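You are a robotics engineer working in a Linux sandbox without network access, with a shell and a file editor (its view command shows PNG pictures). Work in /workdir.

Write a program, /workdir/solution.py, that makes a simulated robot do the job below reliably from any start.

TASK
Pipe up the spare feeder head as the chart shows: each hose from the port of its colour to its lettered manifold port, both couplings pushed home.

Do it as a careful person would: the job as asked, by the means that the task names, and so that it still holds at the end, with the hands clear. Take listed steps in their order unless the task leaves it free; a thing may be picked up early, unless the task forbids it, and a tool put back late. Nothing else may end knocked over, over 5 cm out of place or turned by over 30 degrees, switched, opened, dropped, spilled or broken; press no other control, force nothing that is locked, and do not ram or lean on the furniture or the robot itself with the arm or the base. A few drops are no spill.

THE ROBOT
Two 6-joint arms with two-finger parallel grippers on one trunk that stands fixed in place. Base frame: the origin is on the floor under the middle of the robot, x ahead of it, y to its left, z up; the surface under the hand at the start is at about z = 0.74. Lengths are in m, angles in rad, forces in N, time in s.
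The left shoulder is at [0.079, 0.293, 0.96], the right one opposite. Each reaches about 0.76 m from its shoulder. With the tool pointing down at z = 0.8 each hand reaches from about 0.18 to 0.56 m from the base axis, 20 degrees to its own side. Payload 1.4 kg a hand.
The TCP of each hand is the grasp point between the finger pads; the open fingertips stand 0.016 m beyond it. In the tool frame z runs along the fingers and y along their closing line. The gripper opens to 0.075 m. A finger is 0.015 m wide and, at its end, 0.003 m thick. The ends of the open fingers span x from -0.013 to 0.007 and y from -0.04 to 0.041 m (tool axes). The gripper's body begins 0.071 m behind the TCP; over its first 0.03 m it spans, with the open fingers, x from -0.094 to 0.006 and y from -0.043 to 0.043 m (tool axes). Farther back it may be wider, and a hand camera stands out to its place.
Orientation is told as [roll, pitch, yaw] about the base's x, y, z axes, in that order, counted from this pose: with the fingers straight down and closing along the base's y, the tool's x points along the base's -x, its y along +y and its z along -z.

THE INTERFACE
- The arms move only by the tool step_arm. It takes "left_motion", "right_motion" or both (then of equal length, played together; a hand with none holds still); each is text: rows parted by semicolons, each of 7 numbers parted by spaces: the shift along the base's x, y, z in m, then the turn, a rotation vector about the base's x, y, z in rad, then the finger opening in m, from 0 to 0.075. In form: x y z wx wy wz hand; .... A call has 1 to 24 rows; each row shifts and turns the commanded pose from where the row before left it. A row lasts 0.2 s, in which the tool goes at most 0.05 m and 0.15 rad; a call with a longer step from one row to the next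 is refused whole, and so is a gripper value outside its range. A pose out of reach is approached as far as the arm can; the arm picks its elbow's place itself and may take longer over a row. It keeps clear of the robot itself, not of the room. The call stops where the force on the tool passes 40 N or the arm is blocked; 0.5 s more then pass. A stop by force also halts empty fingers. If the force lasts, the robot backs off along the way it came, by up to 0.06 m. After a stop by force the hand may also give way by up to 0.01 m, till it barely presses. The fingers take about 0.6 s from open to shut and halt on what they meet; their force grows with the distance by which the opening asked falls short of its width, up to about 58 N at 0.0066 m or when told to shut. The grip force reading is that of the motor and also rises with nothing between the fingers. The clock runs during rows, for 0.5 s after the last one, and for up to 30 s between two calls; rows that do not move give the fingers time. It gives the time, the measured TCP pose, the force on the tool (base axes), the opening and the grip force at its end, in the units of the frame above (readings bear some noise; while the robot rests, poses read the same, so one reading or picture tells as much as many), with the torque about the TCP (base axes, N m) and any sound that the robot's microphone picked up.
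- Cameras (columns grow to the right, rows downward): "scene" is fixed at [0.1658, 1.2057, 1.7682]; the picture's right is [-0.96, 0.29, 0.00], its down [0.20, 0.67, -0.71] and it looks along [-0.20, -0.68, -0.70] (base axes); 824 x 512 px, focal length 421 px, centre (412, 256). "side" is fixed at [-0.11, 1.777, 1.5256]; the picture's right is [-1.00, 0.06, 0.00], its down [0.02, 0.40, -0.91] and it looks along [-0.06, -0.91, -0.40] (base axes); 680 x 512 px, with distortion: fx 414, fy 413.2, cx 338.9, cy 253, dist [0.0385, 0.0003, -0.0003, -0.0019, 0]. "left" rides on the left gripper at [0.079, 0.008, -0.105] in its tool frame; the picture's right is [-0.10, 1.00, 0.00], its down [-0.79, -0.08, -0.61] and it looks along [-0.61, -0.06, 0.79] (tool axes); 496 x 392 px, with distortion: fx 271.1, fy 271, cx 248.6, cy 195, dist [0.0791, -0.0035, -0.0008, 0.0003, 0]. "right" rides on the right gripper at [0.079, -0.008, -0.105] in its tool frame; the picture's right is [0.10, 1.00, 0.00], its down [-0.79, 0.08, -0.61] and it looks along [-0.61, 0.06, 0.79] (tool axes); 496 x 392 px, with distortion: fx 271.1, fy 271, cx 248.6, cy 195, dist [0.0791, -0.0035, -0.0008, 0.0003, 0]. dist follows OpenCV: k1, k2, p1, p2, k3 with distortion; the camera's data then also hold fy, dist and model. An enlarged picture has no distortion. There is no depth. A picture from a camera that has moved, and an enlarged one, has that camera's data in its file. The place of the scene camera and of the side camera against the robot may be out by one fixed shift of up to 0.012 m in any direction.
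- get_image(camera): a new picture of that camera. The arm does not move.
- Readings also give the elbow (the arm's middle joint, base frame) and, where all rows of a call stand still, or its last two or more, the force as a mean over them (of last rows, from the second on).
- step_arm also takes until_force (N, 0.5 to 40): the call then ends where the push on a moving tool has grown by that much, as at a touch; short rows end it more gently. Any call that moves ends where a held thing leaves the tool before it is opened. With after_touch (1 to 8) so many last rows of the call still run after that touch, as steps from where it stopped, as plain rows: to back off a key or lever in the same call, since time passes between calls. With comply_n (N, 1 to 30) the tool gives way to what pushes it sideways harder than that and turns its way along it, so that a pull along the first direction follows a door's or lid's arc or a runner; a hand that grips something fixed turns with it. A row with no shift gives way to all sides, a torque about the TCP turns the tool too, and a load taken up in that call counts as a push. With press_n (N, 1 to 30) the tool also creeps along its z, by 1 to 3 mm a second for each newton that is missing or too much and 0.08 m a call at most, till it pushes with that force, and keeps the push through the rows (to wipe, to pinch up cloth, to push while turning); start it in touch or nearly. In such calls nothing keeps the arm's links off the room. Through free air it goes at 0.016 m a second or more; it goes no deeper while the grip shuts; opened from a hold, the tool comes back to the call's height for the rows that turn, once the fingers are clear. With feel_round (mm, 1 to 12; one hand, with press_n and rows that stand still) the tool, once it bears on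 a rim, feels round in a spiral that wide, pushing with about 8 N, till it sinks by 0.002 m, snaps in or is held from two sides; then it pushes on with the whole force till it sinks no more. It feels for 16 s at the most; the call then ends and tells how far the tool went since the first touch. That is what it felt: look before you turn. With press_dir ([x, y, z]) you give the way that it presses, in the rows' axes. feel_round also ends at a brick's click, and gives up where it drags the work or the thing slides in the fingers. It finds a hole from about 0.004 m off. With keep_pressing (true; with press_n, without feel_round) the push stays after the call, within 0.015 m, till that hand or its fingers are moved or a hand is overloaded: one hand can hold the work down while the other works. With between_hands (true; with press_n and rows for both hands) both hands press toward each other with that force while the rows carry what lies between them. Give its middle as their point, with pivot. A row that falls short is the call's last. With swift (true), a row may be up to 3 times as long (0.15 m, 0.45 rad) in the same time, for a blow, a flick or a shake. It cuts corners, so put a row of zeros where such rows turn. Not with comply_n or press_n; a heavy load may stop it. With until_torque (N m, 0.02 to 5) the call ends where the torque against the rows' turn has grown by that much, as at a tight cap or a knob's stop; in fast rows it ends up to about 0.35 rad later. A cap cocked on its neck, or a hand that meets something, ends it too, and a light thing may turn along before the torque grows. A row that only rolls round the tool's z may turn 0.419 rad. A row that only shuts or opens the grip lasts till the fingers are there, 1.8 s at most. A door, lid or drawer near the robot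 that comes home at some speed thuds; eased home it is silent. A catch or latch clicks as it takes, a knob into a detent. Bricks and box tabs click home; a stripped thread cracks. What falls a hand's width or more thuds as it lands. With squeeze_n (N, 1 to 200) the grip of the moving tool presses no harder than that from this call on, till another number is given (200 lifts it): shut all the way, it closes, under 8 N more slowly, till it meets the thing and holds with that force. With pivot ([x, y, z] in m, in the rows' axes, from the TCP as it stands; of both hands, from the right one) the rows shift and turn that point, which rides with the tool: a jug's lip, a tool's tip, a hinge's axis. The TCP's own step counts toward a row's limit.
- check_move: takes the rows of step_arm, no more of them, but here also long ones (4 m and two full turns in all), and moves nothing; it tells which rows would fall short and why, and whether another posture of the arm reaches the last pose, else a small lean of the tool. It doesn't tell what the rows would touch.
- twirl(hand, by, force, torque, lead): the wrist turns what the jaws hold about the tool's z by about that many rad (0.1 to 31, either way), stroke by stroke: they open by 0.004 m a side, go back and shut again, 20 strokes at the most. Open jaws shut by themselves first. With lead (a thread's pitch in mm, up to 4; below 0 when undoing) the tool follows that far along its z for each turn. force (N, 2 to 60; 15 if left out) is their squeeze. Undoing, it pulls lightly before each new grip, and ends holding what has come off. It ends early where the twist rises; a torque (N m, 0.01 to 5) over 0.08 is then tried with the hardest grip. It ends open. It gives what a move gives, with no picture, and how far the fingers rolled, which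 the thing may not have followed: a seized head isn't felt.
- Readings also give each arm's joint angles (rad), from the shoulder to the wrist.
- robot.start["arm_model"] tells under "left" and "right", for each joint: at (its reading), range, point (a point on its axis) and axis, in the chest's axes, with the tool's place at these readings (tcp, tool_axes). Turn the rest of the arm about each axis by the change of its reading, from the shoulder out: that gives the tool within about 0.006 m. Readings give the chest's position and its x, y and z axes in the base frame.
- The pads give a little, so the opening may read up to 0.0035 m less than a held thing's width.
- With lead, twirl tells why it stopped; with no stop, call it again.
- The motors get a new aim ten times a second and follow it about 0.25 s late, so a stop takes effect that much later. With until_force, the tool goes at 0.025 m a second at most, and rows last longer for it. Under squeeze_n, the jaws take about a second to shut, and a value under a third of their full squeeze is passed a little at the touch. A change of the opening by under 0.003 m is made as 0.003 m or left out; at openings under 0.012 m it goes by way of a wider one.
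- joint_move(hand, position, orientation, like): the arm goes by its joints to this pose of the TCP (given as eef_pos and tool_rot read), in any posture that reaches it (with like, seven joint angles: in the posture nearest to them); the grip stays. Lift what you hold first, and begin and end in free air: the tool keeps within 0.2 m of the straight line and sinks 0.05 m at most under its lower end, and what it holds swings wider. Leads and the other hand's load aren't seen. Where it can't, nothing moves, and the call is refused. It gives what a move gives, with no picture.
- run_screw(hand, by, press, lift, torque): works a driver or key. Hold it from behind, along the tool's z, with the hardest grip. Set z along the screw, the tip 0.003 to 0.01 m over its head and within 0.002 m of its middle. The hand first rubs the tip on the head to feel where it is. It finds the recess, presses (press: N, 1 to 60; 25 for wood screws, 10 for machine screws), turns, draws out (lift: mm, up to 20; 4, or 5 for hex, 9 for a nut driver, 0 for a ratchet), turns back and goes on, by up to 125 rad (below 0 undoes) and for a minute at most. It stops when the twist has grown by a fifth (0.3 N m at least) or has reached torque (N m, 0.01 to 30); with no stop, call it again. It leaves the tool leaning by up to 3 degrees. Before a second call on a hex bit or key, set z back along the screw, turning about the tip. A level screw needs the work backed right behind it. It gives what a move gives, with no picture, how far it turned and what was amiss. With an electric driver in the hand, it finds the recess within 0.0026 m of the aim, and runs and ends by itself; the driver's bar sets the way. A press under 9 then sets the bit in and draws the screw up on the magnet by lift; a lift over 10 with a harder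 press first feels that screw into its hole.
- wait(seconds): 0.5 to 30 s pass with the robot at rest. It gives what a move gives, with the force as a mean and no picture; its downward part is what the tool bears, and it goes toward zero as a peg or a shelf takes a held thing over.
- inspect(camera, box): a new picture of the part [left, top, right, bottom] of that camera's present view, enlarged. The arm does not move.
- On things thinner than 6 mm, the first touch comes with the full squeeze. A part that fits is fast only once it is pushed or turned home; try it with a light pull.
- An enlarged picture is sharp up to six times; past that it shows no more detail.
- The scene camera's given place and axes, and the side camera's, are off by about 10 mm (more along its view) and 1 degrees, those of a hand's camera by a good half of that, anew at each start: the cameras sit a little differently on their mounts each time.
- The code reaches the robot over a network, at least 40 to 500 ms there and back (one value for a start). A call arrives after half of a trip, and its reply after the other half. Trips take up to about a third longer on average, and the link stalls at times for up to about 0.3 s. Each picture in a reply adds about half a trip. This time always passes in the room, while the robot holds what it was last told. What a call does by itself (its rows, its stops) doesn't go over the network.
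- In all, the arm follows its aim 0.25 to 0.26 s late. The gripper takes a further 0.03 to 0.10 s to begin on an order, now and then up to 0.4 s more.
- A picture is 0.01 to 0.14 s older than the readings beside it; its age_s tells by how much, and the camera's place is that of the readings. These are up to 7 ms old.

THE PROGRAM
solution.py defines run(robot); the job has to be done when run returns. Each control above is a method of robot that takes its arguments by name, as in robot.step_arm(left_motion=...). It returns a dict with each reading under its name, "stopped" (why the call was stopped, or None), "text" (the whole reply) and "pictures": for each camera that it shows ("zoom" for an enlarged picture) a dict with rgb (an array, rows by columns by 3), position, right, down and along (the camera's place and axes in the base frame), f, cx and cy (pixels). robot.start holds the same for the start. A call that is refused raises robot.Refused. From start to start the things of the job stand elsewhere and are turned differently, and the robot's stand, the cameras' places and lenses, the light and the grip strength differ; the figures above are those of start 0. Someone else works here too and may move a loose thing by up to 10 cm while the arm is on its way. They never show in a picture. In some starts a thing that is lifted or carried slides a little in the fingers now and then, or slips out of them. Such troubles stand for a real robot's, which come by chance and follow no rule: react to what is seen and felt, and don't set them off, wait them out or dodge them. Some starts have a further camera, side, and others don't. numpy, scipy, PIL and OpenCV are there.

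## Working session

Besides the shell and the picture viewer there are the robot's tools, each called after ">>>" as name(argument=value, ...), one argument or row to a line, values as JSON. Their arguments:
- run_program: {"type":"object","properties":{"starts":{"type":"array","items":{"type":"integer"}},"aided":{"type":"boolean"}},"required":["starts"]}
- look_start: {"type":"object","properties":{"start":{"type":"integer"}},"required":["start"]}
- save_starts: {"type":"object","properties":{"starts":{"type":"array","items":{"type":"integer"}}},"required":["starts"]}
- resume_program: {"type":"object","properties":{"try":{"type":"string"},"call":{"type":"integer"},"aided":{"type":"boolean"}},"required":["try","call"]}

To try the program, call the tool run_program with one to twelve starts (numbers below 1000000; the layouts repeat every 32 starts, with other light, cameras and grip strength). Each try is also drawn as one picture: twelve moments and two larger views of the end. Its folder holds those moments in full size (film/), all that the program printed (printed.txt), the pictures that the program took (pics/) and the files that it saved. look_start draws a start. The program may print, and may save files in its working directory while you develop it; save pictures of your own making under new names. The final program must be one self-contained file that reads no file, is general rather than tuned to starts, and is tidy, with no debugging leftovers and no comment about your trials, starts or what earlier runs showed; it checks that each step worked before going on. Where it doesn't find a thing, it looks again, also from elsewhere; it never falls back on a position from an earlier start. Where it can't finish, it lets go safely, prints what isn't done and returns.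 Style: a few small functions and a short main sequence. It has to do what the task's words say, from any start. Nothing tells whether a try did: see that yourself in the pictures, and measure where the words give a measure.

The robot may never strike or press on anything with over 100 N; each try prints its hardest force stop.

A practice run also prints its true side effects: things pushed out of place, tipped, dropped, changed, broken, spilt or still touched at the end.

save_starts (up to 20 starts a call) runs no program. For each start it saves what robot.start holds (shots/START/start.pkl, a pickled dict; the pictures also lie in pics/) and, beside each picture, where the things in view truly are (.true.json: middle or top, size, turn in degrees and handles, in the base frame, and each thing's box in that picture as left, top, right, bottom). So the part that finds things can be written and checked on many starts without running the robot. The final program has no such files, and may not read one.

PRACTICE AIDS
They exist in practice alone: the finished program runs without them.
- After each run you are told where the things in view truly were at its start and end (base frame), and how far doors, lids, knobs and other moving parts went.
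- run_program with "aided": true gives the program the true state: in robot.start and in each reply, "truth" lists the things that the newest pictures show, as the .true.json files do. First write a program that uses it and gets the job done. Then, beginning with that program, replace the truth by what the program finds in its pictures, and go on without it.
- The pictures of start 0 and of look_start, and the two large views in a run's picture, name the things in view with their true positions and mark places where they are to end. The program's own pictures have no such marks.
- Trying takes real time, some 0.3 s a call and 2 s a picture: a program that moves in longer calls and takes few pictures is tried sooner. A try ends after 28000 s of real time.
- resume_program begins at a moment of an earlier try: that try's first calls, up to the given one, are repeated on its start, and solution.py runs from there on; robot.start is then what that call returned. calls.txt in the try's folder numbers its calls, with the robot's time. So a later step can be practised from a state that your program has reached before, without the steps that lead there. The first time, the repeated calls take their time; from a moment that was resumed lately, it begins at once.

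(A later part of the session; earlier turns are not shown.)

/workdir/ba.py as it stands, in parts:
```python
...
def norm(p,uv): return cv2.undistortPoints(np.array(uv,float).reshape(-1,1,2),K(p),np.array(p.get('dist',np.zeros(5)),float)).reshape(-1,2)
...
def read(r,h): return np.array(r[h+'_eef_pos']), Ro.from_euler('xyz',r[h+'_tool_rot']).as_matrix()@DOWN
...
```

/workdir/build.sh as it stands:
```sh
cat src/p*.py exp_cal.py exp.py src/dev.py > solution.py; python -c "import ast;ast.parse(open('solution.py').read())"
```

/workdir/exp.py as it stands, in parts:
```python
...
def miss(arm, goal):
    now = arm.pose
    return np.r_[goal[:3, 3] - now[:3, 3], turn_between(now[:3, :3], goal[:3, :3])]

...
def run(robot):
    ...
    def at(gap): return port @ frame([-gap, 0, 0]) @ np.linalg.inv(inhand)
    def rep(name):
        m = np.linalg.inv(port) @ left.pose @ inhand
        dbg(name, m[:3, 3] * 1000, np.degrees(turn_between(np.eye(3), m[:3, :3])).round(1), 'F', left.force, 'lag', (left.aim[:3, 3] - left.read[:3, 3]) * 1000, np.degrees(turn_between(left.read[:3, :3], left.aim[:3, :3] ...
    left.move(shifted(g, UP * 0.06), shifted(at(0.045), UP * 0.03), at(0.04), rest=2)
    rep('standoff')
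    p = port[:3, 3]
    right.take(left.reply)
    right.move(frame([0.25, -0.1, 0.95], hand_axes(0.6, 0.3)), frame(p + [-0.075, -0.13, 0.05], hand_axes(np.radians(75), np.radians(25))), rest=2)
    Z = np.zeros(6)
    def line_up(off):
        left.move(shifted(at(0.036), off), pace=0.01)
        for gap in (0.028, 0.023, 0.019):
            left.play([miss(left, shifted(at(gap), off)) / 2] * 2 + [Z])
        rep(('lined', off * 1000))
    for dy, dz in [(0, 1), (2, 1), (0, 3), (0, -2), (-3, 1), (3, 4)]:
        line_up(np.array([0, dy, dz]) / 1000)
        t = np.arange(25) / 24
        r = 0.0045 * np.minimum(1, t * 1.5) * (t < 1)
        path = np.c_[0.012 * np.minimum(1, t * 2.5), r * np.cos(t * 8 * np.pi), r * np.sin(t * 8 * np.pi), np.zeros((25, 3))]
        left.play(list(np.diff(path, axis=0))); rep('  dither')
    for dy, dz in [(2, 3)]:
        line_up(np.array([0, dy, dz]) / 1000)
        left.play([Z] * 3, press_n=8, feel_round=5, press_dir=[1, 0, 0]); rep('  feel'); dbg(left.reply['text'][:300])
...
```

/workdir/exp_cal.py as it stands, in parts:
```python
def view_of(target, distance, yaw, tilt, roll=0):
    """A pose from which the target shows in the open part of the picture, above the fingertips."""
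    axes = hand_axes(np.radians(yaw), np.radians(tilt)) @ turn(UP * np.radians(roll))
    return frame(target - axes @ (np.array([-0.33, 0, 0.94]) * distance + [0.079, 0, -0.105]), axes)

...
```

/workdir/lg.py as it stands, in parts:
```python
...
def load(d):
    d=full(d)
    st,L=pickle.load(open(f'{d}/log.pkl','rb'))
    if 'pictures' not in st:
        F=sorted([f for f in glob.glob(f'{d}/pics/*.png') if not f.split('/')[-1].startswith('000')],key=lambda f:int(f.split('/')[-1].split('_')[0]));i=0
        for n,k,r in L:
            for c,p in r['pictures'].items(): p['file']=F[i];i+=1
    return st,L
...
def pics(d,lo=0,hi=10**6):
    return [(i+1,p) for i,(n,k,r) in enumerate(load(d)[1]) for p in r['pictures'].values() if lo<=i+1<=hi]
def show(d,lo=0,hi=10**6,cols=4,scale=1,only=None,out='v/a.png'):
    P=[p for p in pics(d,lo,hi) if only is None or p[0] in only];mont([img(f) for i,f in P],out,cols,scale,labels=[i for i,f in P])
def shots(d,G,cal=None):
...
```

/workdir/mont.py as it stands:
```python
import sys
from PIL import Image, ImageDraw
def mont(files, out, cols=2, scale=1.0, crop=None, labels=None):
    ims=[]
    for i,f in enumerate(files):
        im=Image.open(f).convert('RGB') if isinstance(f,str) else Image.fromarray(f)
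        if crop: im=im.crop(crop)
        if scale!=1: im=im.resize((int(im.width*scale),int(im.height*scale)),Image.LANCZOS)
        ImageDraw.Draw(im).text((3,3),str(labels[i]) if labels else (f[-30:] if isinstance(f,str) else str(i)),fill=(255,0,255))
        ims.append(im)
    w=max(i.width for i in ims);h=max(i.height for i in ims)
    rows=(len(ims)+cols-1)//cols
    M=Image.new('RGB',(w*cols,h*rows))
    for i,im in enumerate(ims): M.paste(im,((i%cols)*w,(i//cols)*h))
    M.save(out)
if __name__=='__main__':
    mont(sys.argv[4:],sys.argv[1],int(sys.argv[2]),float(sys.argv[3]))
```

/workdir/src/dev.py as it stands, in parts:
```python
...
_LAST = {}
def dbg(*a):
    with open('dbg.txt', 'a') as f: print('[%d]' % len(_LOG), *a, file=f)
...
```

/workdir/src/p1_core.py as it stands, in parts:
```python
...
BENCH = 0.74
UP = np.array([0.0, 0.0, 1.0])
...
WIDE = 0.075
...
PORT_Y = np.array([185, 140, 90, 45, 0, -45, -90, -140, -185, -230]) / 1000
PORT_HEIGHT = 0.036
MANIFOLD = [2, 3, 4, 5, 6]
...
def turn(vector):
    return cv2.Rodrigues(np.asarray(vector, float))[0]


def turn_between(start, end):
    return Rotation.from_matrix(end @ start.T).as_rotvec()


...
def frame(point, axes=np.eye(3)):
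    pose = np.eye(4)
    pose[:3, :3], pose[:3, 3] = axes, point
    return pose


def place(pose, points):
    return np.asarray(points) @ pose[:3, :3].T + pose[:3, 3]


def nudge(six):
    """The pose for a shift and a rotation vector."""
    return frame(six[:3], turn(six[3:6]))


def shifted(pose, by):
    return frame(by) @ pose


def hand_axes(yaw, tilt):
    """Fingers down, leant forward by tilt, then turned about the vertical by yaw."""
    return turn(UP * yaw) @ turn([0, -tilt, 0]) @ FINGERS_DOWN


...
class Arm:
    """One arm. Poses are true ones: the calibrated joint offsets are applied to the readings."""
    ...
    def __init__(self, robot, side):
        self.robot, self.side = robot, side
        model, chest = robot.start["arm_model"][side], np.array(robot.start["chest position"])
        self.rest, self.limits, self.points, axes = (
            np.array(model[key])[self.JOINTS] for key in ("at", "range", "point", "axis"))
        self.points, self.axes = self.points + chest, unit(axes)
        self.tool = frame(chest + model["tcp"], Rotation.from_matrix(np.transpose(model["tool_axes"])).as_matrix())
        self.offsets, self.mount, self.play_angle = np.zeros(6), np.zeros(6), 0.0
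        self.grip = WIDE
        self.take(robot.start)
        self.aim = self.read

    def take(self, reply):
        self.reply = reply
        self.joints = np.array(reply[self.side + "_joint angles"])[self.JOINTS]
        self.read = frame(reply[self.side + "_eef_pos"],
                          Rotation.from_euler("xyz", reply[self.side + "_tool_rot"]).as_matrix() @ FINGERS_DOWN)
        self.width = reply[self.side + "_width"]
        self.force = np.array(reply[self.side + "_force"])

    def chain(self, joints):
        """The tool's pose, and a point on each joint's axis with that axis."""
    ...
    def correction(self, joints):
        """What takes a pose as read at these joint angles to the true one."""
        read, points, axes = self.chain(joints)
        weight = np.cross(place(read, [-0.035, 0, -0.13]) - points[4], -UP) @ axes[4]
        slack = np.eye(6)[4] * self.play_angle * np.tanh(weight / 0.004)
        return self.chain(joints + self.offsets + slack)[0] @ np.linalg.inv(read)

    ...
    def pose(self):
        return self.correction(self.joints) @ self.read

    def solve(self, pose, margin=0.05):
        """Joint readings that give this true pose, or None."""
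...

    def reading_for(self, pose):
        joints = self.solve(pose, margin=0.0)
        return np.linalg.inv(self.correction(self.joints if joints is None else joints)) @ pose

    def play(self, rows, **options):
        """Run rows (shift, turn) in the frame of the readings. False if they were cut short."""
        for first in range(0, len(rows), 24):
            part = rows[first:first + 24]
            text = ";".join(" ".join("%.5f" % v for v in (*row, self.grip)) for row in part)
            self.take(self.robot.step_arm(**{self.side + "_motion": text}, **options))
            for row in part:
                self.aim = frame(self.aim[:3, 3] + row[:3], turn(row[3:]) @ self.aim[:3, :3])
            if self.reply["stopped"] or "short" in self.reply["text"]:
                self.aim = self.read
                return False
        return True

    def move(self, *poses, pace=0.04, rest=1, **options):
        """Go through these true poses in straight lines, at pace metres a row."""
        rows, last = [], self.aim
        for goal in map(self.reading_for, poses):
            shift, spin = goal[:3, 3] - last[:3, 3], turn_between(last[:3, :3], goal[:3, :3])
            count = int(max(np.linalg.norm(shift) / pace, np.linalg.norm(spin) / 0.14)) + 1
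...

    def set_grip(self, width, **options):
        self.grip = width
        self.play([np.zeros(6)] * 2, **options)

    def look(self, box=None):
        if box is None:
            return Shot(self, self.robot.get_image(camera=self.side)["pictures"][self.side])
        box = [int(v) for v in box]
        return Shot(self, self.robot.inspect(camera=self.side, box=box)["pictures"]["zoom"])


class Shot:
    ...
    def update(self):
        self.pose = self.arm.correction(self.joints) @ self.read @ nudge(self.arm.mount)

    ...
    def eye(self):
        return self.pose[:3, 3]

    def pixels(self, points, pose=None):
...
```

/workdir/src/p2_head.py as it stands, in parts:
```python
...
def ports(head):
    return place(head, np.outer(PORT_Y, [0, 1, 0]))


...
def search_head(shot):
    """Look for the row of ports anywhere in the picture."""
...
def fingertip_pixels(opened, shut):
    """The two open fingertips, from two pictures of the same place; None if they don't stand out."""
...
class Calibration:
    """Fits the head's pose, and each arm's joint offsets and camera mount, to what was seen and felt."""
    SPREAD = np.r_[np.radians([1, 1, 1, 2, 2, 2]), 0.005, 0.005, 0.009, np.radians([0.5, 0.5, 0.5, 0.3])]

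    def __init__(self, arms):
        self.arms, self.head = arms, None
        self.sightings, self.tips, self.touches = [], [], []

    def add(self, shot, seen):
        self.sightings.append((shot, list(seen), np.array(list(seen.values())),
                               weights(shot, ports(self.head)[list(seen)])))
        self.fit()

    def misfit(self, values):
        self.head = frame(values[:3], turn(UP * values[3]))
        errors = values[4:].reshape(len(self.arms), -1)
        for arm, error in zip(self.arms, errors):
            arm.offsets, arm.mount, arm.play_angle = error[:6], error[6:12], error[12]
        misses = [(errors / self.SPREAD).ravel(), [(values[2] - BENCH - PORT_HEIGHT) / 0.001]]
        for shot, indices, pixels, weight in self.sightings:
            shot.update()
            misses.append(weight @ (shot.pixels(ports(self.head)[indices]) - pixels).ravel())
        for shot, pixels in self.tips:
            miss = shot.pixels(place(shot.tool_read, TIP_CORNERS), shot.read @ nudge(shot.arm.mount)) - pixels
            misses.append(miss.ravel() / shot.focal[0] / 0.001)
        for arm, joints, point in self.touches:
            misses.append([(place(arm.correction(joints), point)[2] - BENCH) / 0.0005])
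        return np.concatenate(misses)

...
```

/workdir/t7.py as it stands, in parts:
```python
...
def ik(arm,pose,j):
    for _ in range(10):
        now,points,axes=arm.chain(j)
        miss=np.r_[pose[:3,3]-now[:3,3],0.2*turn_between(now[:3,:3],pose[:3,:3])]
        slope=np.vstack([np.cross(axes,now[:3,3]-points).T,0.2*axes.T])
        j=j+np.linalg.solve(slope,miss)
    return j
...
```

```bash
cd /workdir; sed -n '/^\[7[0-9]\]/,$p' runs/009_start14/dbg.txt | cut -c1-500; python -c "
import lg
P=[i for i,p in lg.pics('009',68) if p['f']>500 ]
lg.show('009',only=P,cols=2,scale=.8)"
```

```text
[70] at [ 0.2198 -0.1972  0.9127 -4.5743 -4.2839 -0.6808] [-1.1  0.3  0.8]
[71] shut 0.016 [-1.1  0.1  0.1] [-0.3843 -0.5012  1.0156 -2.1734 -0.6306 -0.7498]
[72] standoff [-39.8757   1.1853  -3.6317] [ 0.1 -0.2 -0.1] F [-0.6 -0.3  0.2] lag [-0.1303 -1.202   3.6925] [-0.1  0.2  0.1] ([], None)
[77] ('lined', array([0., 0., 1.])) [-20.4861  -0.53     0.7674] [ 0.  -0.1 -0.1] F [-1.2 -0.9  0.1] lag [ 1.9783 -0.7449  3.4499] [-0.5  0.2 -0.2] ([], None)
[78]   dither [-16.0651  -0.8546  -4.2382] [-0.2  2.  -0.1] F [-1.3  0.  -1.8] lag [ 9.1783 -0.4449  7.6499] [-0.3 -1.9 -0.2] ([], None)
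[82] ('lined', array([0., 2., 1.])) [-19.621    1.0218   0.4648] [0.1 0.1 0.1] F [-0.9 -0.1 -0.2] lag [0.3107 0.4628 2.5332] [-0.2  0.5 -0.3] ([], None)
[83]   dither [-14.1408   0.9196  -2.1953] [ 0.1  1.5 -0.1] F [-4.6 -0.2  5.5] lag [6.6107 0.5628 4.6332] [-0.2 -0.9 -0.1] ([], None)
[87] ('lined', array([0., 0., 3.])) [-19.0636  -0.1555   3.9688] [-0.1  0.6  0.1] F [-0.4  0.3  0.2] lag [ 1.3594 -0.3784  2.7207] [-0.4  0.1 -0.5] ([], None)
[88]   dither [-13.8449   0.7265  -1.0696] [-0.2  2.2  0. ] F [-0.2  0.8 -1.9] lag [ 7.8594 -1.2784  7.1207] [-0.4 -1.5 -0.4] ([], None)
[92] ('lined', array([ 0.,  0., -2.])) [-19.3791   0.3505  -2.179 ] [-0.1  0.3 -0.1] F [-0.1  0.2  0.5] lag [ 2.286  -0.8066  2.7268] [-0.3  0.1 -0.4] ([], None)
[93]   dither [-13.3795   0.1694  -5.2122] [ 0.1  1.5 -0.2] F [-3.4  0.   0.7] lag [ 8.086  -0.6066  5.2268] [-0.6 -1.1 -0.3] ([], None)
[97] ('lined', array([ 0., -3.,  1.])) [-17.5757  -2.4607   1.8232] [-0.1 -0.1  0.4] F [ 0.8  1.  -0.2] lag [ 1.099  -0.6844  2.7023] [-0.3  0.5 -0.2] ([], None)
[98]   dither [-13.2942  -0.4315  -3.408 ] [0.2 1.7 0.4] F [-0.9 -0.3 -2.2] lag [ 8.499  -2.6844  7.2023] [-0.6 -1.3 -0.2] ([], None)
[102] ('lined', array([0., 3., 4.])) [-19.3031   4.1186   4.4576] [ 0.1  0.4 -0.1] F [-0.7 -0.1 -0.1] lag [ 2.3878 -0.0579  2.6793] [-0.4  0.3 -0.5] ([], None)
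[103]   dither [-14.8427   3.5101  -2.077 ] [-0.5  2.1 -0.5] F [-1.4  0.  -2. ] lag [9.5878 0.3421 8.5793] [ 0.2 -1.5 -0. ] ([], None)
[107] ('lined', array([0., 2., 3.])) [-18.8867   1.8864   2.6447] [0.1 0.1 0.2] F [-1.2 -1.1  0.8] lag [ 2.6279 -0.4952  2.6595] [-0.5  0.6 -0.2] ([], None)
[108]   feel [-13.345    1.4729  -4.2065] [-0.  10.2 -0.4] F [-0.3 -1.   1.6] lag [0. 0. 0.] [0. 0. 0.] ([], 'stopped in row 3 (left hand): it sank and bears again, or is held from two sides; the commanded pose is now the measured one')
[108] time: 237.1
left_eef_pos: [0.4419, 0.263, 0.7886]
left_tool_rot: [0.026, -0.372, -0.007]
left_force: [-0.3, -1.0, 1.6]
left_mean force: [-8.03, -0.28, 2.54]
left_moment: [-0.01, 0.01, -0.03]
left_width: 0.016
left_finger_force: 49.8
left_joint angles: [0.113, 0.499, 0.0, 2.016, 0.26, 1.635, 0.098]
l
[112] [([0.438, 0.358, 0.748], -78.0, 90), ([0.456, 0.263, 0.778], -91.0, 95)]
[112] real 199 cpu 19
```

View /workdir/v/a.png

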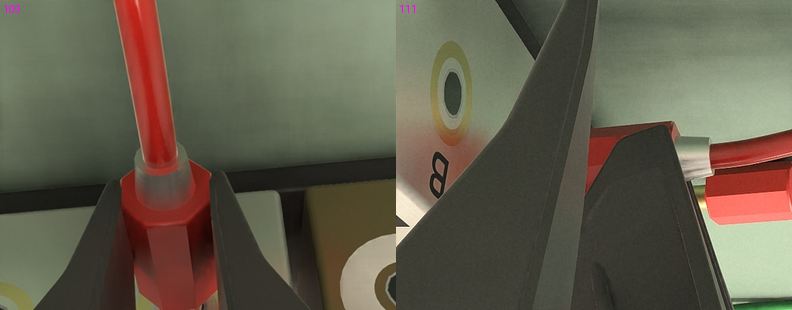

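```bash
cd /workdir; python - <<'EOF'
s=open('exp.py').read()
i=s.index("    for dy, dz in [(0, 1)")
s=s[:i].replace("frame(p + [-0.075, -0.13, 0.05], hand_axes(np.radians(75), np.radians(25)))","view_of(p + [-0.015, 0, 0], 0.28, 80, 42)")
s+='''    sh = right.look(); u, v = sh.pixels(p + [-0.018, 0, 0.0])
    for dy, dz in [(0, 2), (0, 0), (0, 4), (1.5, 2), (-1.5, 2)]:
        off = np.array([0, dy, dz]) / 1000
        line_up(off)
        for k in range(4):
            m = miss(left, shifted(at(0), off)); m[0] = 0.004
            left.play([m / 2] * 2 + [Z]); rep('    %d' % k)
        left.look([190, 100, 320, 204]); right.look([u - 40, v - 32, u + 40, v + 32])
        dbg([(t['centre'], t['yaw'], t['tilt']) for t in _LAST['truth'] if t['name'] == 'red coupling' and t['centre'][2] > 0.76])
        left.move(shifted(at(0.02), off), pace=0.005)
'''
open('exp.py','w').write(s)
EOF
sh build.sh
```

```text
(no output)
```

>>> resume_program(
  try="006_start14",
  call=67,
  aided=true,
)

```text
start 14: the program ran to its end; ended at 224 s after 62 calls; force stops 0; side effects: red hose b is still touched; picture: runs/010_start14/film.png
truly, at the start (base frame, m): green hose middle [0.402, 0.536, 0.744]; green coupling middle [0.525, 0.569, 0.748], turned -89.0 degrees; green coupling middle [0.526, 0.509, 0.748], turned -89.0 degrees; red hose middle [0.295, 0.355, 0.744]; red coupling middle [0.423, 0.363, 0.748], turned -100.0 degrees; red coupling middle [0.412, 0.304, 0.748], turned -100.0 degrees; blue hose middle [0.625, 0.292, 0.744]; blue coupling middle [0.651, 0.168, 0.748], turned 178.0 degrees; blue coupling middle [0.591, 0.169, 0.748], turned 178.0 degrees; yellow hose middle [0.34, -0.167, 0.744]; yellow coupling middle [0.442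, -0.09, 0.748], turned -67.0 degrees; yellow coupling middle [0.465, -0.145, 0.748], turned -67.0 degrees; white hose middle [0.569, -0.218, 0.744]; white coupling middle [0.673, -0.144, 0.748], turned -68.0 degrees; white coupling middle [0.695, -0.199, 0.748], turned -68.0 degrees; end cone middle [0.483, -0.605, 0.751], turned -90.0 degrees
truly, at the end (base frame, m): green hose middle [0.402, 0.536, 0.744]; green coupling middle [0.525, 0.569, 0.748], turned -89.0 degrees; green coupling middle [0.526, 0.509, 0.748], turned -89.0 degrees; red hose middle [0.32, 0.291, 0.749]; red coupling middle [0.434, 0.359, 0.748], turned -76.0 degrees; red coupling middle [0.448, 0.261, 0.774], turned -90.0 degrees; blue hose middle [0.625, 0.292, 0.744]; blue coupling middle [0.651, 0.168, 0.748], turned 178.0 degrees; blue coupling middle [0.591, 0.169, 0.748], turned 178.0 degrees; yellow hose middle [0.34, -0.167, 0.744]; yellow coupling middle [0.442, -0.09, 0.748], turned -67.0 degrees; yellow coupling middle [0.465, -0.145, 0.748], turned -67.0 degrees; white hose middle [0.569, -0.218, 0.744]; white coupling middle [0.673, -0.144, 0.748], turned -68.0 degrees; white coupling middle [0.695, -0.199, 0.748], turned -68.0 degrees; hose chart middle [0.808, 0.155, 0.873], turned -94.0 degrees
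```

```bash
cd /workdir; sed -n '/^\[7[3-9]\]/,$p' runs/010_start14/dbg.txt | cut -c1-500 | sed 's/(\[\], None)//' | python -c "
import sys,re
for l in sys.stdin: print(re.sub(r' +',' ',re.sub(r'(\.\d)\d+(?=[ \]])(?![^(]*\))',r'\1',l)),end='')"; python -c "
import lg
P=[i for i,p in lg.pics('010',68) if p['f']>500 ]
lg.show('010',only=P[::2]+P[1::2],cols=5,scale=.7)"
```

```text
[78] ('lined', array([0., 0., 2.])) [-20.6 -1.7 0.7] [ 0. 0.2 -0.1] F [-0.6 -0.4 -0.3] lag [1.8 0.0 3.4] [-0.4 0.2 0. ] 
[79] 0 [-16.5 0.7 2.1] [0. 0.4 0.3] F [-1.5 1. 0.9] lag [ 1.7 -0.6 3.1] [-0.4 -0.2 -0.3] 
[80] 1 [-15.4 1.7 1.4] [0.2 0.8 0.3] F [-7.1 0.1 6.5] lag [ 4.5 -2.2 3.3] [-0.6 -1. -0.5] 
[81] 2 [-15.2 0.9 0.3] [0.1 0.7 0.1] F [-5.4 0.1 6.9] lag [ 8.4 -3.1 4.7] [-0.7 -1.7 -0.7] 
[82] 3 [-14.9 0.6 0.3] [0.1 1.1 0.1] F [-8.5 1. 7.2] lag [12.0 -3.7 5.9] [-0.8 -2.8 -0.7] 
[84] [([0.454, 0.262, 0.778], -90.0, 91)]
[89] ('lined', array([0., 0., 0.])) [-19.4 0.0 -1.2] [ 0. -0.1 0.2] F [-1.1 0.3 0.2] lag [ 0.8 -0.9 4.0 ] [-0.6 0.5 -0.3] 
[90] 0 [-16.4 0.3 0.6] [-0.1 0.7 0.1] F [-0.9 -0.2 0.1] lag [ 1.7 -1.2 3.1] [-0.5 -0.1 -0.5] 
[91] 1 [-16.2 0.0 -0.3] [0.1 0.7 0.1] F [-3.3 1.3 4.1] lag [ 5.4 -1.2 3.2] [-0.7 -0.9 -0.5] 
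[92] 2 [-15.8 0.7 -1.4] [0.1 1. 0.1] F [-6.9 0.2 8.2] lag [ 9.0 -1.9 4.3] [-0.8 -1.9 -0.6] 
[93] 3 [-15.7 0.7 -1.9] [ 0.1 0.9 -0.1] F [-7.2 0.9 9.1] lag [12.9 -2.6 5.8] [-0.9 -2.8 -0.5] 
[95] [([0.454, 0.262, 0.777], -90.0, 94)]
[100] ('lined', array([0., 0., 4.])) [-21.1 -0.8 4.1] [-0.2 0. -0.1] F [-0.9 0.6 0.5] lag [ 1.3 -1.8 3.0 ] [-0.1 0.4 -0.5] 
[101] 0 [-16.9 -1.3 3.4] [ 0.2 0.2 -0.2] F [0.1 0.4 0.9] lag [ 1.1 -0.5 3.5] [-0.3 0.2 -0.3] 
[102] 1 [-16.5 0.3 2.2] [ 0.2 0.9 -0. ] F [-2.6 0.2 -0.3] lag [ 4.5 -0.9 4.9] [-0.5 -0.7 -0.2] 
[103] 2 [-16.0 0.6 2.8] [-0.1 1.2 0. ] F [-4.5 -0.4 0.2] lag [ 8.0 -1.5 5.6] [-0.3 -1.9 -0.2] 
[104] 3 [-16.1 -0.7 1.9] [ 0. 0.9 -0.2] F [-2.6 0.6 0.5] lag [12.1 -0.8 7.2] [-0.3 -2.8 -0. ] 
[106] [([0.453, 0.261, 0.78], -90.0, 94)]
[111] ('lined', array([0. , 1.5, 2. ])) [-18.5 1.7 2.0] [-0.3 -0. -0. ] F [-1.9 0. -0.1] lag [-0.0 -1.2 3.0] [-0.2 0.4 -0.7] 
[112] 0 [-16.5 1.5 1.8] [-0.1 0.6 -0.1] F [-1.7 0.4 0.8] lag [ 1.8 -1.2 2.9] [-0.1 -0.1 -0.6] 
[113] 1 [-14.9 0.6 0.2] [ 0. 0.7 -0.3] F [-1.6 -0.2 0.8] lag [ 4.2 -0.4 4.4] [-0.1 -0.8 -0.3] 
[114] 2 [-14.6 1.1 0.2] [ 0.1 0.6 -0.3] F [-0.2 0.2 -0.2] lag [ 7.9 -0.1 5.9] [-0.3 -1.3 -0.1] 
[115] 3 [-13.1 1.3 -0.1 ] [ 0.2 0.9 -0.2] F [-4.1 0.3 -0.2] lag [10.3 -0.0 7.7 ] [-0.5 -2.2 0.1] 
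[117] [([0.456, 0.263, 0.778], -90.0, 94)]
[122] ('lined', array([ 0. , -1.5, 2. ])) [-19.9 -1.3 2.0] [-0.1 -0.2 0.2] F [-1. 0.5 1.5] lag [ 0.8 -0.2 3.4] [-0.6 0.5 -0.4] 
[123] 0 [-17.0 -1.3 2.0 ] [-0.3 0.6 0.1] F [-1.1 -0.7 0.5] lag [ 1.8 -0.3 3.1] [-0.4 -0.1 -0.5] 
[124] 1 [-16.6 -0.9 1.0] [-0.1 0.7 -0.1] F [-1.3 -0.7 0.5] lag [ 5.4 -0.9 3.8] [-0.3 -0.8 -0.4] 
[125] 2 [-16.3 -1.7 -1.2] [ 0.1 0.9 -0.2] F [-3.6 0.1 0.5] lag [ 9.0 -0.6 6.6] [-0.4 -1.7 -0.2] 
[126] 3 [-16.0 -0.6 -1.2] [ 0.1 1. -0.1] F [-3.5 0.3 -1.3] lag [12.7 -1.5 9.5] [-0.5 -2.6 -0.2] 
[128] [([0.453, 0.26, 0.777], -90.0, 94)]
[129] real 174 cpu 24
```

View /workdir/v/a.png

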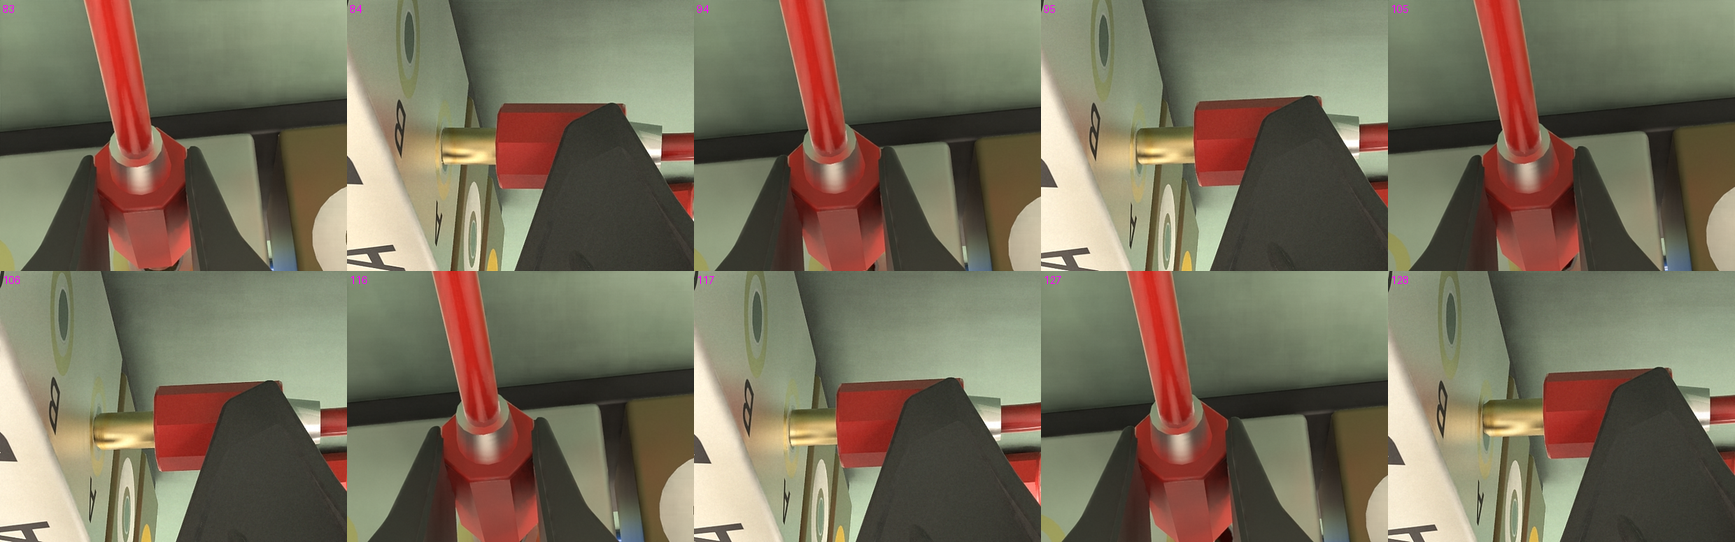

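```bash
cd /workdir; cat > t8.py <<'EOF'
from t7 import *
X=[];Y=[]
for d in ['008','010']:
    st,L=load(d);rb=types.SimpleNamespace(start=st);a=Arm(rb,'left')
    for i,(n,k,r) in enumerate(L):
        if n!='step_arm': continue
        a.take(r)
        if 'left_motion' not in k: continue
        rows=np.array([[float(v) for v in t.split()] for t in k['left_motion'].split(';')])
        for row in rows: a.aim=frame(a.aim[:3,3]+row[:3],turn(row[3:6])@a.aim[:3,:3])
        if r['stopped'] : a.aim=a.read; continue
        if i<72: continue
        jr=ik(a,a.read,a.joints);jc=ik(a,a.aim,a.joints)
        now,points,axes=a.chain(jr)
        tau=-(np.cross(axes,now[:3,3]-points)@np.array(r['left_force'])+axes@np.array(r['left_moment']))
        X.append(jc-jr);Y.append(tau)
        if d=='008': print(i+1,np.degrees(jc-jr).round(2),tau.round(2),r['left_force'],r['left_moment'])
X=np.array(X);Y=np.array(Y)
for j in range(6):
    p=np.polyfit(Y[:,j],X[:,j],1);print(j,'K',1/p[0],np.degrees(p[1]),np.corrcoef(X[:,j],Y[:,j])[0,1])
print(np.cross(axes,now[:3,3]-points))
EOF
python t8.py
```

```text
74 [-0.25 -0.53 -0.47  1.35 -0.75  0.09] [-0.09 -0.08 -0.3  -0.16  0.01  0.03] [-0.9, -0.1, 0.1] [0.03, -0.04, -0.02]
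75 [-0.37 -0.23 -0.53  1.02 -0.96 -0.25] [-0.   -0.64 -0.98 -0.45  0.01 -0.03] [-1.8, 0.1, -1.1] [-0.01, -0.05, 0.03]
76 [-0.16 -0.17 -0.74  1.11 -0.9  -0.3 ] [ 0.23 -0.24 -0.6  -0.33 -0.1   0.01] [-1.4, 0.7, 0.0] [0.0, -0.01, 0.02]
81 [-0.37 -0.35 -0.71  0.96 -0.96 -0.44] [ 0.18  0.13 -0.14 -0.08 -0.08 -0.  ] [-0.8, 0.5, 0.6] [-0.01, -0.06, 0.02]
82 [-0.17 -0.43 -0.32 -0.76 -0.72 -0.36] [-0.64 -0.19 -1.09 -0.64  0.25 -0.07] [-3.5, -1.4, 0.9] [0.02, -0.05, 0.02]
83 [-0.05 -0.45 -0.43 -1.8  -0.42 -0.14] [ 0.15 -0.02 -0.58 -0.35 -0.09  0.  ] [-1.9, 0.5, 0.8] [0.01, -0.03, 0.03]
84 [-0.08 -0.52 -0.44 -2.94 -0.08  0.08] [-0.13  0.1  -1.14 -0.75  0.04  0.  ] [-4.2, 0.1, 2.2] [-0.01, -0.03, 0.0]
89 [-0.1  -0.48 -0.53 -4.01  0.05  0.16] [-0.29 -1.09 -2.51 -1.4   0.13 -0.02] [-6.0, -0.2, -0.1] [0.0, 0.03, 0.02]
90 [-0.15 -0.37 -0.94 -4.62  0.13  0.24] [-0.13  0.05 -1.38 -0.92  0.03  0.04] [-4.8, 0.2, 2.5] [0.01, 0.03, -0.02]
91 [-0.08 -0.3  -0.81 -6.02  0.19  0.31] [-0.45 -1.69 -3.26 -1.78  0.19 -0.02] [-7.1, -0.5, -1.1] [0.02, 0.09, 0.01]
92 [-0.09 -0.26 -0.73 -7.46  0.23  0.31] [ 0.5  -0.32 -3.02 -1.88 -0.23  0.1 ] [-9.4, 2.3, 3.6] [-0.04, -0.03, -0.01]
97 [-0.05 -0.41 -0.86 -8.41  0.1   0.27] [-0.56  0.1  -2.94 -1.93  0.19  0.04] [-10.4, -0.3, 5.2] [0.0, 0.0, -0.05]
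98 [-0.06 -0.58 -1.12 -9.02 -0.03  0.22] [-0.03 -0.75 -4.45 -2.68 -0.04  0.03] [-13.4, 1.2, 4.2] [-0.01, -0.06, 0.03]
99 [ -0.13  -0.61  -1.17 -10.21  -0.06   0.2 ] [ 0.16 -2.57 -4.76 -2.63 -0.06  0.03] [-9.8, 1.3, -1.8] [0.02, 0.21, 0.05]
100 [ -0.25  -0.53  -1.31 -11.32  -0.23   0.12] [ 0.23 -2.8  -5.32 -2.91 -0.07  0.02] [-11.2, 1.6, -1.9] [-0.01, 0.16, 0.06]
0 K -853.0990091840613 -0.14214888635516376 -0.11000335051047117
1 K 463.0412786295598 -0.39239299914002707 0.4429914358967855
2 K 486.67534869453374 -0.48605353340874613 0.5583881253346439
3 K 13.914768421202883 1.3981899328201077 0.9452792039121551
4 K 100.31860315495837 -0.4695770550895437 0.1735638322804473
5 K 16.56899083516809 -0.08648567153636387 0.40998823021531783
[[-0.0408 -0.3722 -0.    ]
 [-0.1727  0.0247 -0.3543]
 [-0.4139  0.0592 -0.2525]
 [-0.2256  0.0323 -0.0868]
 [ 0.0172  0.1652  0.0105]
 [ 0.0004 -0.044  -0.0013]]
```

```bash
cd /workdir
sed -i 's/PORT_HEIGHT = 0.036/PORT_HEIGHT = 0.040/' src/p1_core.py
cat > t4.py <<'EOF'
from lg import *
import time,sys
exec(open('src/p1_core.py').read()+open('src/p2_head.py').read())
D={}
for d in [14,3,5,9,10,12]:
    d='006_start%d'%d
    S=list(shots(d,globals()));st,L=load(d);D[d]=(S,L,[fingertip_pixels(S[k][1],S[k+2][1]) for k in (0,13)])
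for name,use in [('all',range(17)),('a',[0,2,3,4,7,10,11,14,15]),('b',[0,2,3,5,6,10,11,12,13]),('c',[0,3,5,8,10,11,12,14])]:
  E=[];TZ=[]
  for d,(S,L,tips) in D.items():
    arms=[S[0][1].arm,S[-1][1].arm];cal=Calibration(arms)
    for a in arms: a.offsets,a.mount=np.zeros(6),np.zeros(6)
    cal.head,SS=pickle.load(open(f'runs/{d}/sight.pkl','rb'))
    cal.tips=[(S[0][1],tips[0]),(S[13][1],tips[1])]
    V=list(zip(S[3:13]+S[16:],SS))
    for i in use:
        (n,shot,r),(j,rd,side,ix,px)=V[i];shot.update();cal.add(shot,dict(zip(ix,px)))
    e=[]
    for (n,shot,r),(j,rd,side,ix,px) in V: shot.update();e.append(np.linalg.norm((shot.pixels(ports(cal.head)[ix])-px).mean(0)))
    E.append(e)
    for a,T in zip(arms,((32,35),(62,65))):
        tz=[]
        for t in T: a.take(L[t-1][2]);tz.append(a.pose[2,3])
        TZ.append(tz)
    if name=='all': print(d,cal.head[:3,3],np.degrees(turn_between(np.eye(3),cal.head[:3,:3])[2]).round(1))
  print(name,np.mean(E,0).round(1),np.mean(TZ,0),np.std(TZ,0))
EOF
python t4.py
```

```text
006_start14 [0.474  0.1694 0.7793] -0.1
006_start3 [0.4842 0.1612 0.7789] -2.2
006_start5 [0.4641 0.1831 0.7793] 1.3
006_start9 [0.4855 0.1751 0.7794] 0.2
006_start10 [0.4792 0.1197 0.7793] 0.2
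006_start12 [0.4852 0.1754 0.7788] -0.2
all [1.  1.2 1.6 1.1 1.4 1.3 0.6 2.  1.6 1.7 0.9 2.2 0.8 1.  1.2 1.3 0.9] [0.7559 0.7566] [0.0013 0.0008]
a [1.4 1.5 1.3 1.2 1.2 1.  1.1 2.5 2.5 2.4 0.8 2.5 1.6 1.4 1.2 1.1 1.6] [0.7571 0.7574] [0.0022 0.0012]
b [1.1 1.3 1.9 1.4 1.2 1.1 0.8 2.4 2.1 2.1 1.3 1.6 0.9 0.9 2.4 1.9 1.8] [0.7564 0.757 ] [0.0017 0.0011]
c [1.5 1.5 1.6 0.9 1.1 1.2 1.1 2.8 1.4 2.2 1.2 2.1 0.6 1.2 1.4 1.8 1.7] [0.7569 0.7574] [0.0014 0.0008]
```

```bash
cd /workdir; python - <<'EOF'
import lg,glob,collections
c=collections.Counter()
for d in glob.glob('runs/00[3-5]*'):
    try: st,L=lg.load(d[5:])
    except Exception as e: continue
    for n,k,r in L:
        if n=='step_arm':
            for l in r['text'].split('\n'):
                if not l.startswith(('time','left_','right_','chest','left joints','right joints')): c[l[:260]]+=1
print(*list(c)[:6],sep='\n')
s=open('src/p1_core.py').read()
old=s[s.index('    def reading_for'):s.index('    def set_grip')]
new='''    def reading_for(self, pose):
        joints = self.solve(pose, margin=0.0)
        return np.linalg.inv(self.correction(self.joints if joints is None else joints)) @ pose

    def play(self, rows, **options):
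        """Run rows of a shift and a turn each. False if they were stopped."""
        for first in range(0, len(rows), 24):
            text = ";".join(" ".join("%.5f" % v for v in (*row, self.grip)) for row in rows[first:first + 24])
            self.take(self.robot.step_arm(**{self.side + "_motion": text}, **options))
            if self.reply["stopped"]:
                return False
        return True

    def move(self, *poses, pace=0.045, rest=1, **options):
        """Go through these poses in straight lines, at pace metres a row."""
        rows, last = [], self.read
        for goal in map(self.reading_for, poses):
            rows += rows_for(change(last, goal), pace)
            last = goal
        return self.play(rows + [np.zeros(6)] * rest, **options)

'''
s=s.replace(old,new).replace("        self.aim = self.read\n","")
s=s.replace('''def shifted(pose, by):''','''def change(start, end):
    """The shift and the rotation vector, in base axes, from one pose to another."""
    return np.r_[end[:3, 3] - start[:3, 3], turn_between(start[:3, :3], end[:3, :3])]


def rows_for(six, pace):
    count = int(max(np.linalg.norm(six[:3]) / pace, np.linalg.norm(six[3:]) / 0.14)) + 1
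    return [six / count] * count


def shifted(pose, by):''')
open('src/p1_core.py','w').write(s)
s=open('src/p2_head.py').read()
s=s.replace("PORT_HEIGHT) / 0.001]]","PORT_HEIGHT) / 0.0004]]")
s=s.replace('''        for arm, joints, point in self.touches:
            misses.append([(place(arm.correction(joints), point)[2] - BENCH) / 0.0005])
''','').replace("self.sightings, self.tips, self.touches = [], [], []","self.sightings, self.tips = [], []").replace("seen and felt","seen")
open('src/p2_head.py','w').write(s)
EOF
cat > exp_cal.py <<'EOF'

def view_of(target, distance, yaw, tilt, roll=0):
    """A pose from which the target shows in the open part of the picture, above the fingertips."""
    axes = hand_axes(np.radians(yaw), np.radians(tilt)) @ turn(UP * np.radians(roll))
    return frame(target - axes @ (np.array([-0.33, 0, 0.94]) * distance + [0.079, 0, -0.105]), axes)

def home(arm): return frame([0.22, 0.50 if arm.side=='left' else -0.46, 1.0], hand_axes(0.7 if arm.side=='left' else -0.7, 0.1))

def calibrate(arms):
    cal = Calibration(arms)
    left, right = arms
    right.move(home(right))
    for arm in arms:
        arm.grip = WIDE
        y = 0.16 if arm is left else 0.02
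        arm.move(frame([0.29, y, 0.95], hand_axes(0, 0.1)), frame([0.29, y, 0.87], hand_axes(0, 0)), rest=2)
        opened = arm.look([115, 50, 385, 215])
        arm.set_grip(0.0)
        tips = fingertip_pixels(opened, arm.look([115, 50, 385, 215])); dbg('tips', tips is not None)
        if tips is not None: cal.tips.append((opened, tips))
        if arm is left:
            arm.move(frame([0.32, 0.19, 0.95], hand_axes(0, 0.44)))
            shot = arm.look()
            cal.head, seen = search_head(shot); dbg('head', cal.head[:3, 3], list(seen))
            cal.add(shot, seen)
        views = [(0.08,.22,0,38,0), (0,.28,0,35,45), (-.1,.28,-25,35,-50), (-.15,.22,0,33,0)] if arm is left else \
                [(-.15,.30,10,25,0), (-.18,.22,0,38,0), (-.18,.28,10,35,45), (-.18,.28,10,35,-45)]
        for y, d, yaw, tilt, roll in views:
            pose = view_of(place(cal.head, [0, y, 0]), d, yaw, tilt, roll)
            if arm.solve(pose) is None: dbg('no reach', y, d, yaw, tilt); continue
            ok = arm.move(pose)
            shot = arm.look()
            head, seen = search_head(shot)
            if len(seen) >= 4:
                cal.add(shot, seen)
            dbg(arm.side, ok, list(seen), cal.head[:3, 3])
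        cal.survey(arm)
        arm.move(home(arm))
    return cal
EOF
cat > exp.py <<'EOF'

def zoom_at(arm, sh, point, half):
    sh.joints, sh.tool_read0 = arm.joints, sh.tool_read
    cam = arm.correction(arm.joints) @ arm.read @ np.linalg.inv(sh.tool_read) @ sh.read @ nudge(arm.mount)
    u, v = sh.pixels(np.array(point), cam)
    return arm.look([max(0, u - half), max(0, v - half * .8), min(496, u + half), min(392, v + half * .8)])

def survey(cal, arm):
    C = cal.head[1, 3]
    spots = [(.31, C, 0), (.50, C, 15), (.50, .50, 15), (.31, .52, 0)] if arm.side == 'left' else [(.49, -.17, 15), (.31, -.19, 0)]
    for x, y, tilt in spots:
        pose = frame([x, y, 0.98], hand_axes(0, np.radians(tilt)))
        if arm.solve(pose) is None: dbg('no reach', x, y); continue
        arm.move(pose); sh = arm.look(); dbg('survey')
    things = arm.robot.get_image(camera='scene')['truth']
    n = 0
    for t in things:
        if 'coupling' in t['name'] and (t['centre'][1] > -0.04) == (arm.side == 'left'):
            p = np.array(t['centre']); n += 1
            if n % 2: continue
            yaw = (t['yaw'] + 90 + 180) % 360 - 180
            if 'blue' in t['name']: options = [(.26, -20, 15), (.28, -20, 25), (.3, -20, 30)]
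            else: options = [(.19, yaw, 30), (.22, yaw, 30), (.25, yaw / 2, 30), (.28, 0, 35)]
            for d, a, tilt in options:
                pose = view_of(p, d, a, tilt)
                if arm.solve(pose) is not None:
                    top = lambda q: frame([q[0, 3] * .9, q[1, 3], 0.92], q[:3, :3])
                    arm.move(top(arm.pose), top(pose), pose)
                    zoom_at(arm, copy.copy(sh), p, 75); dbg('close', t['name'], t['centre'], t['yaw'], d, pose[:3, 3])
                    break
    arm.move(frame([arm.pose[0, 3] * .9, arm.pose[1, 3], 0.95], arm.pose[:3, :3]))
import copy
Calibration.survey = survey

def run(robot):
    arms = left, right = [Arm(robot, 'left'), Arm(robot, 'right')]
    cal = calibrate(arms)
EOF
sh build.sh
```

```text
(no output)
```

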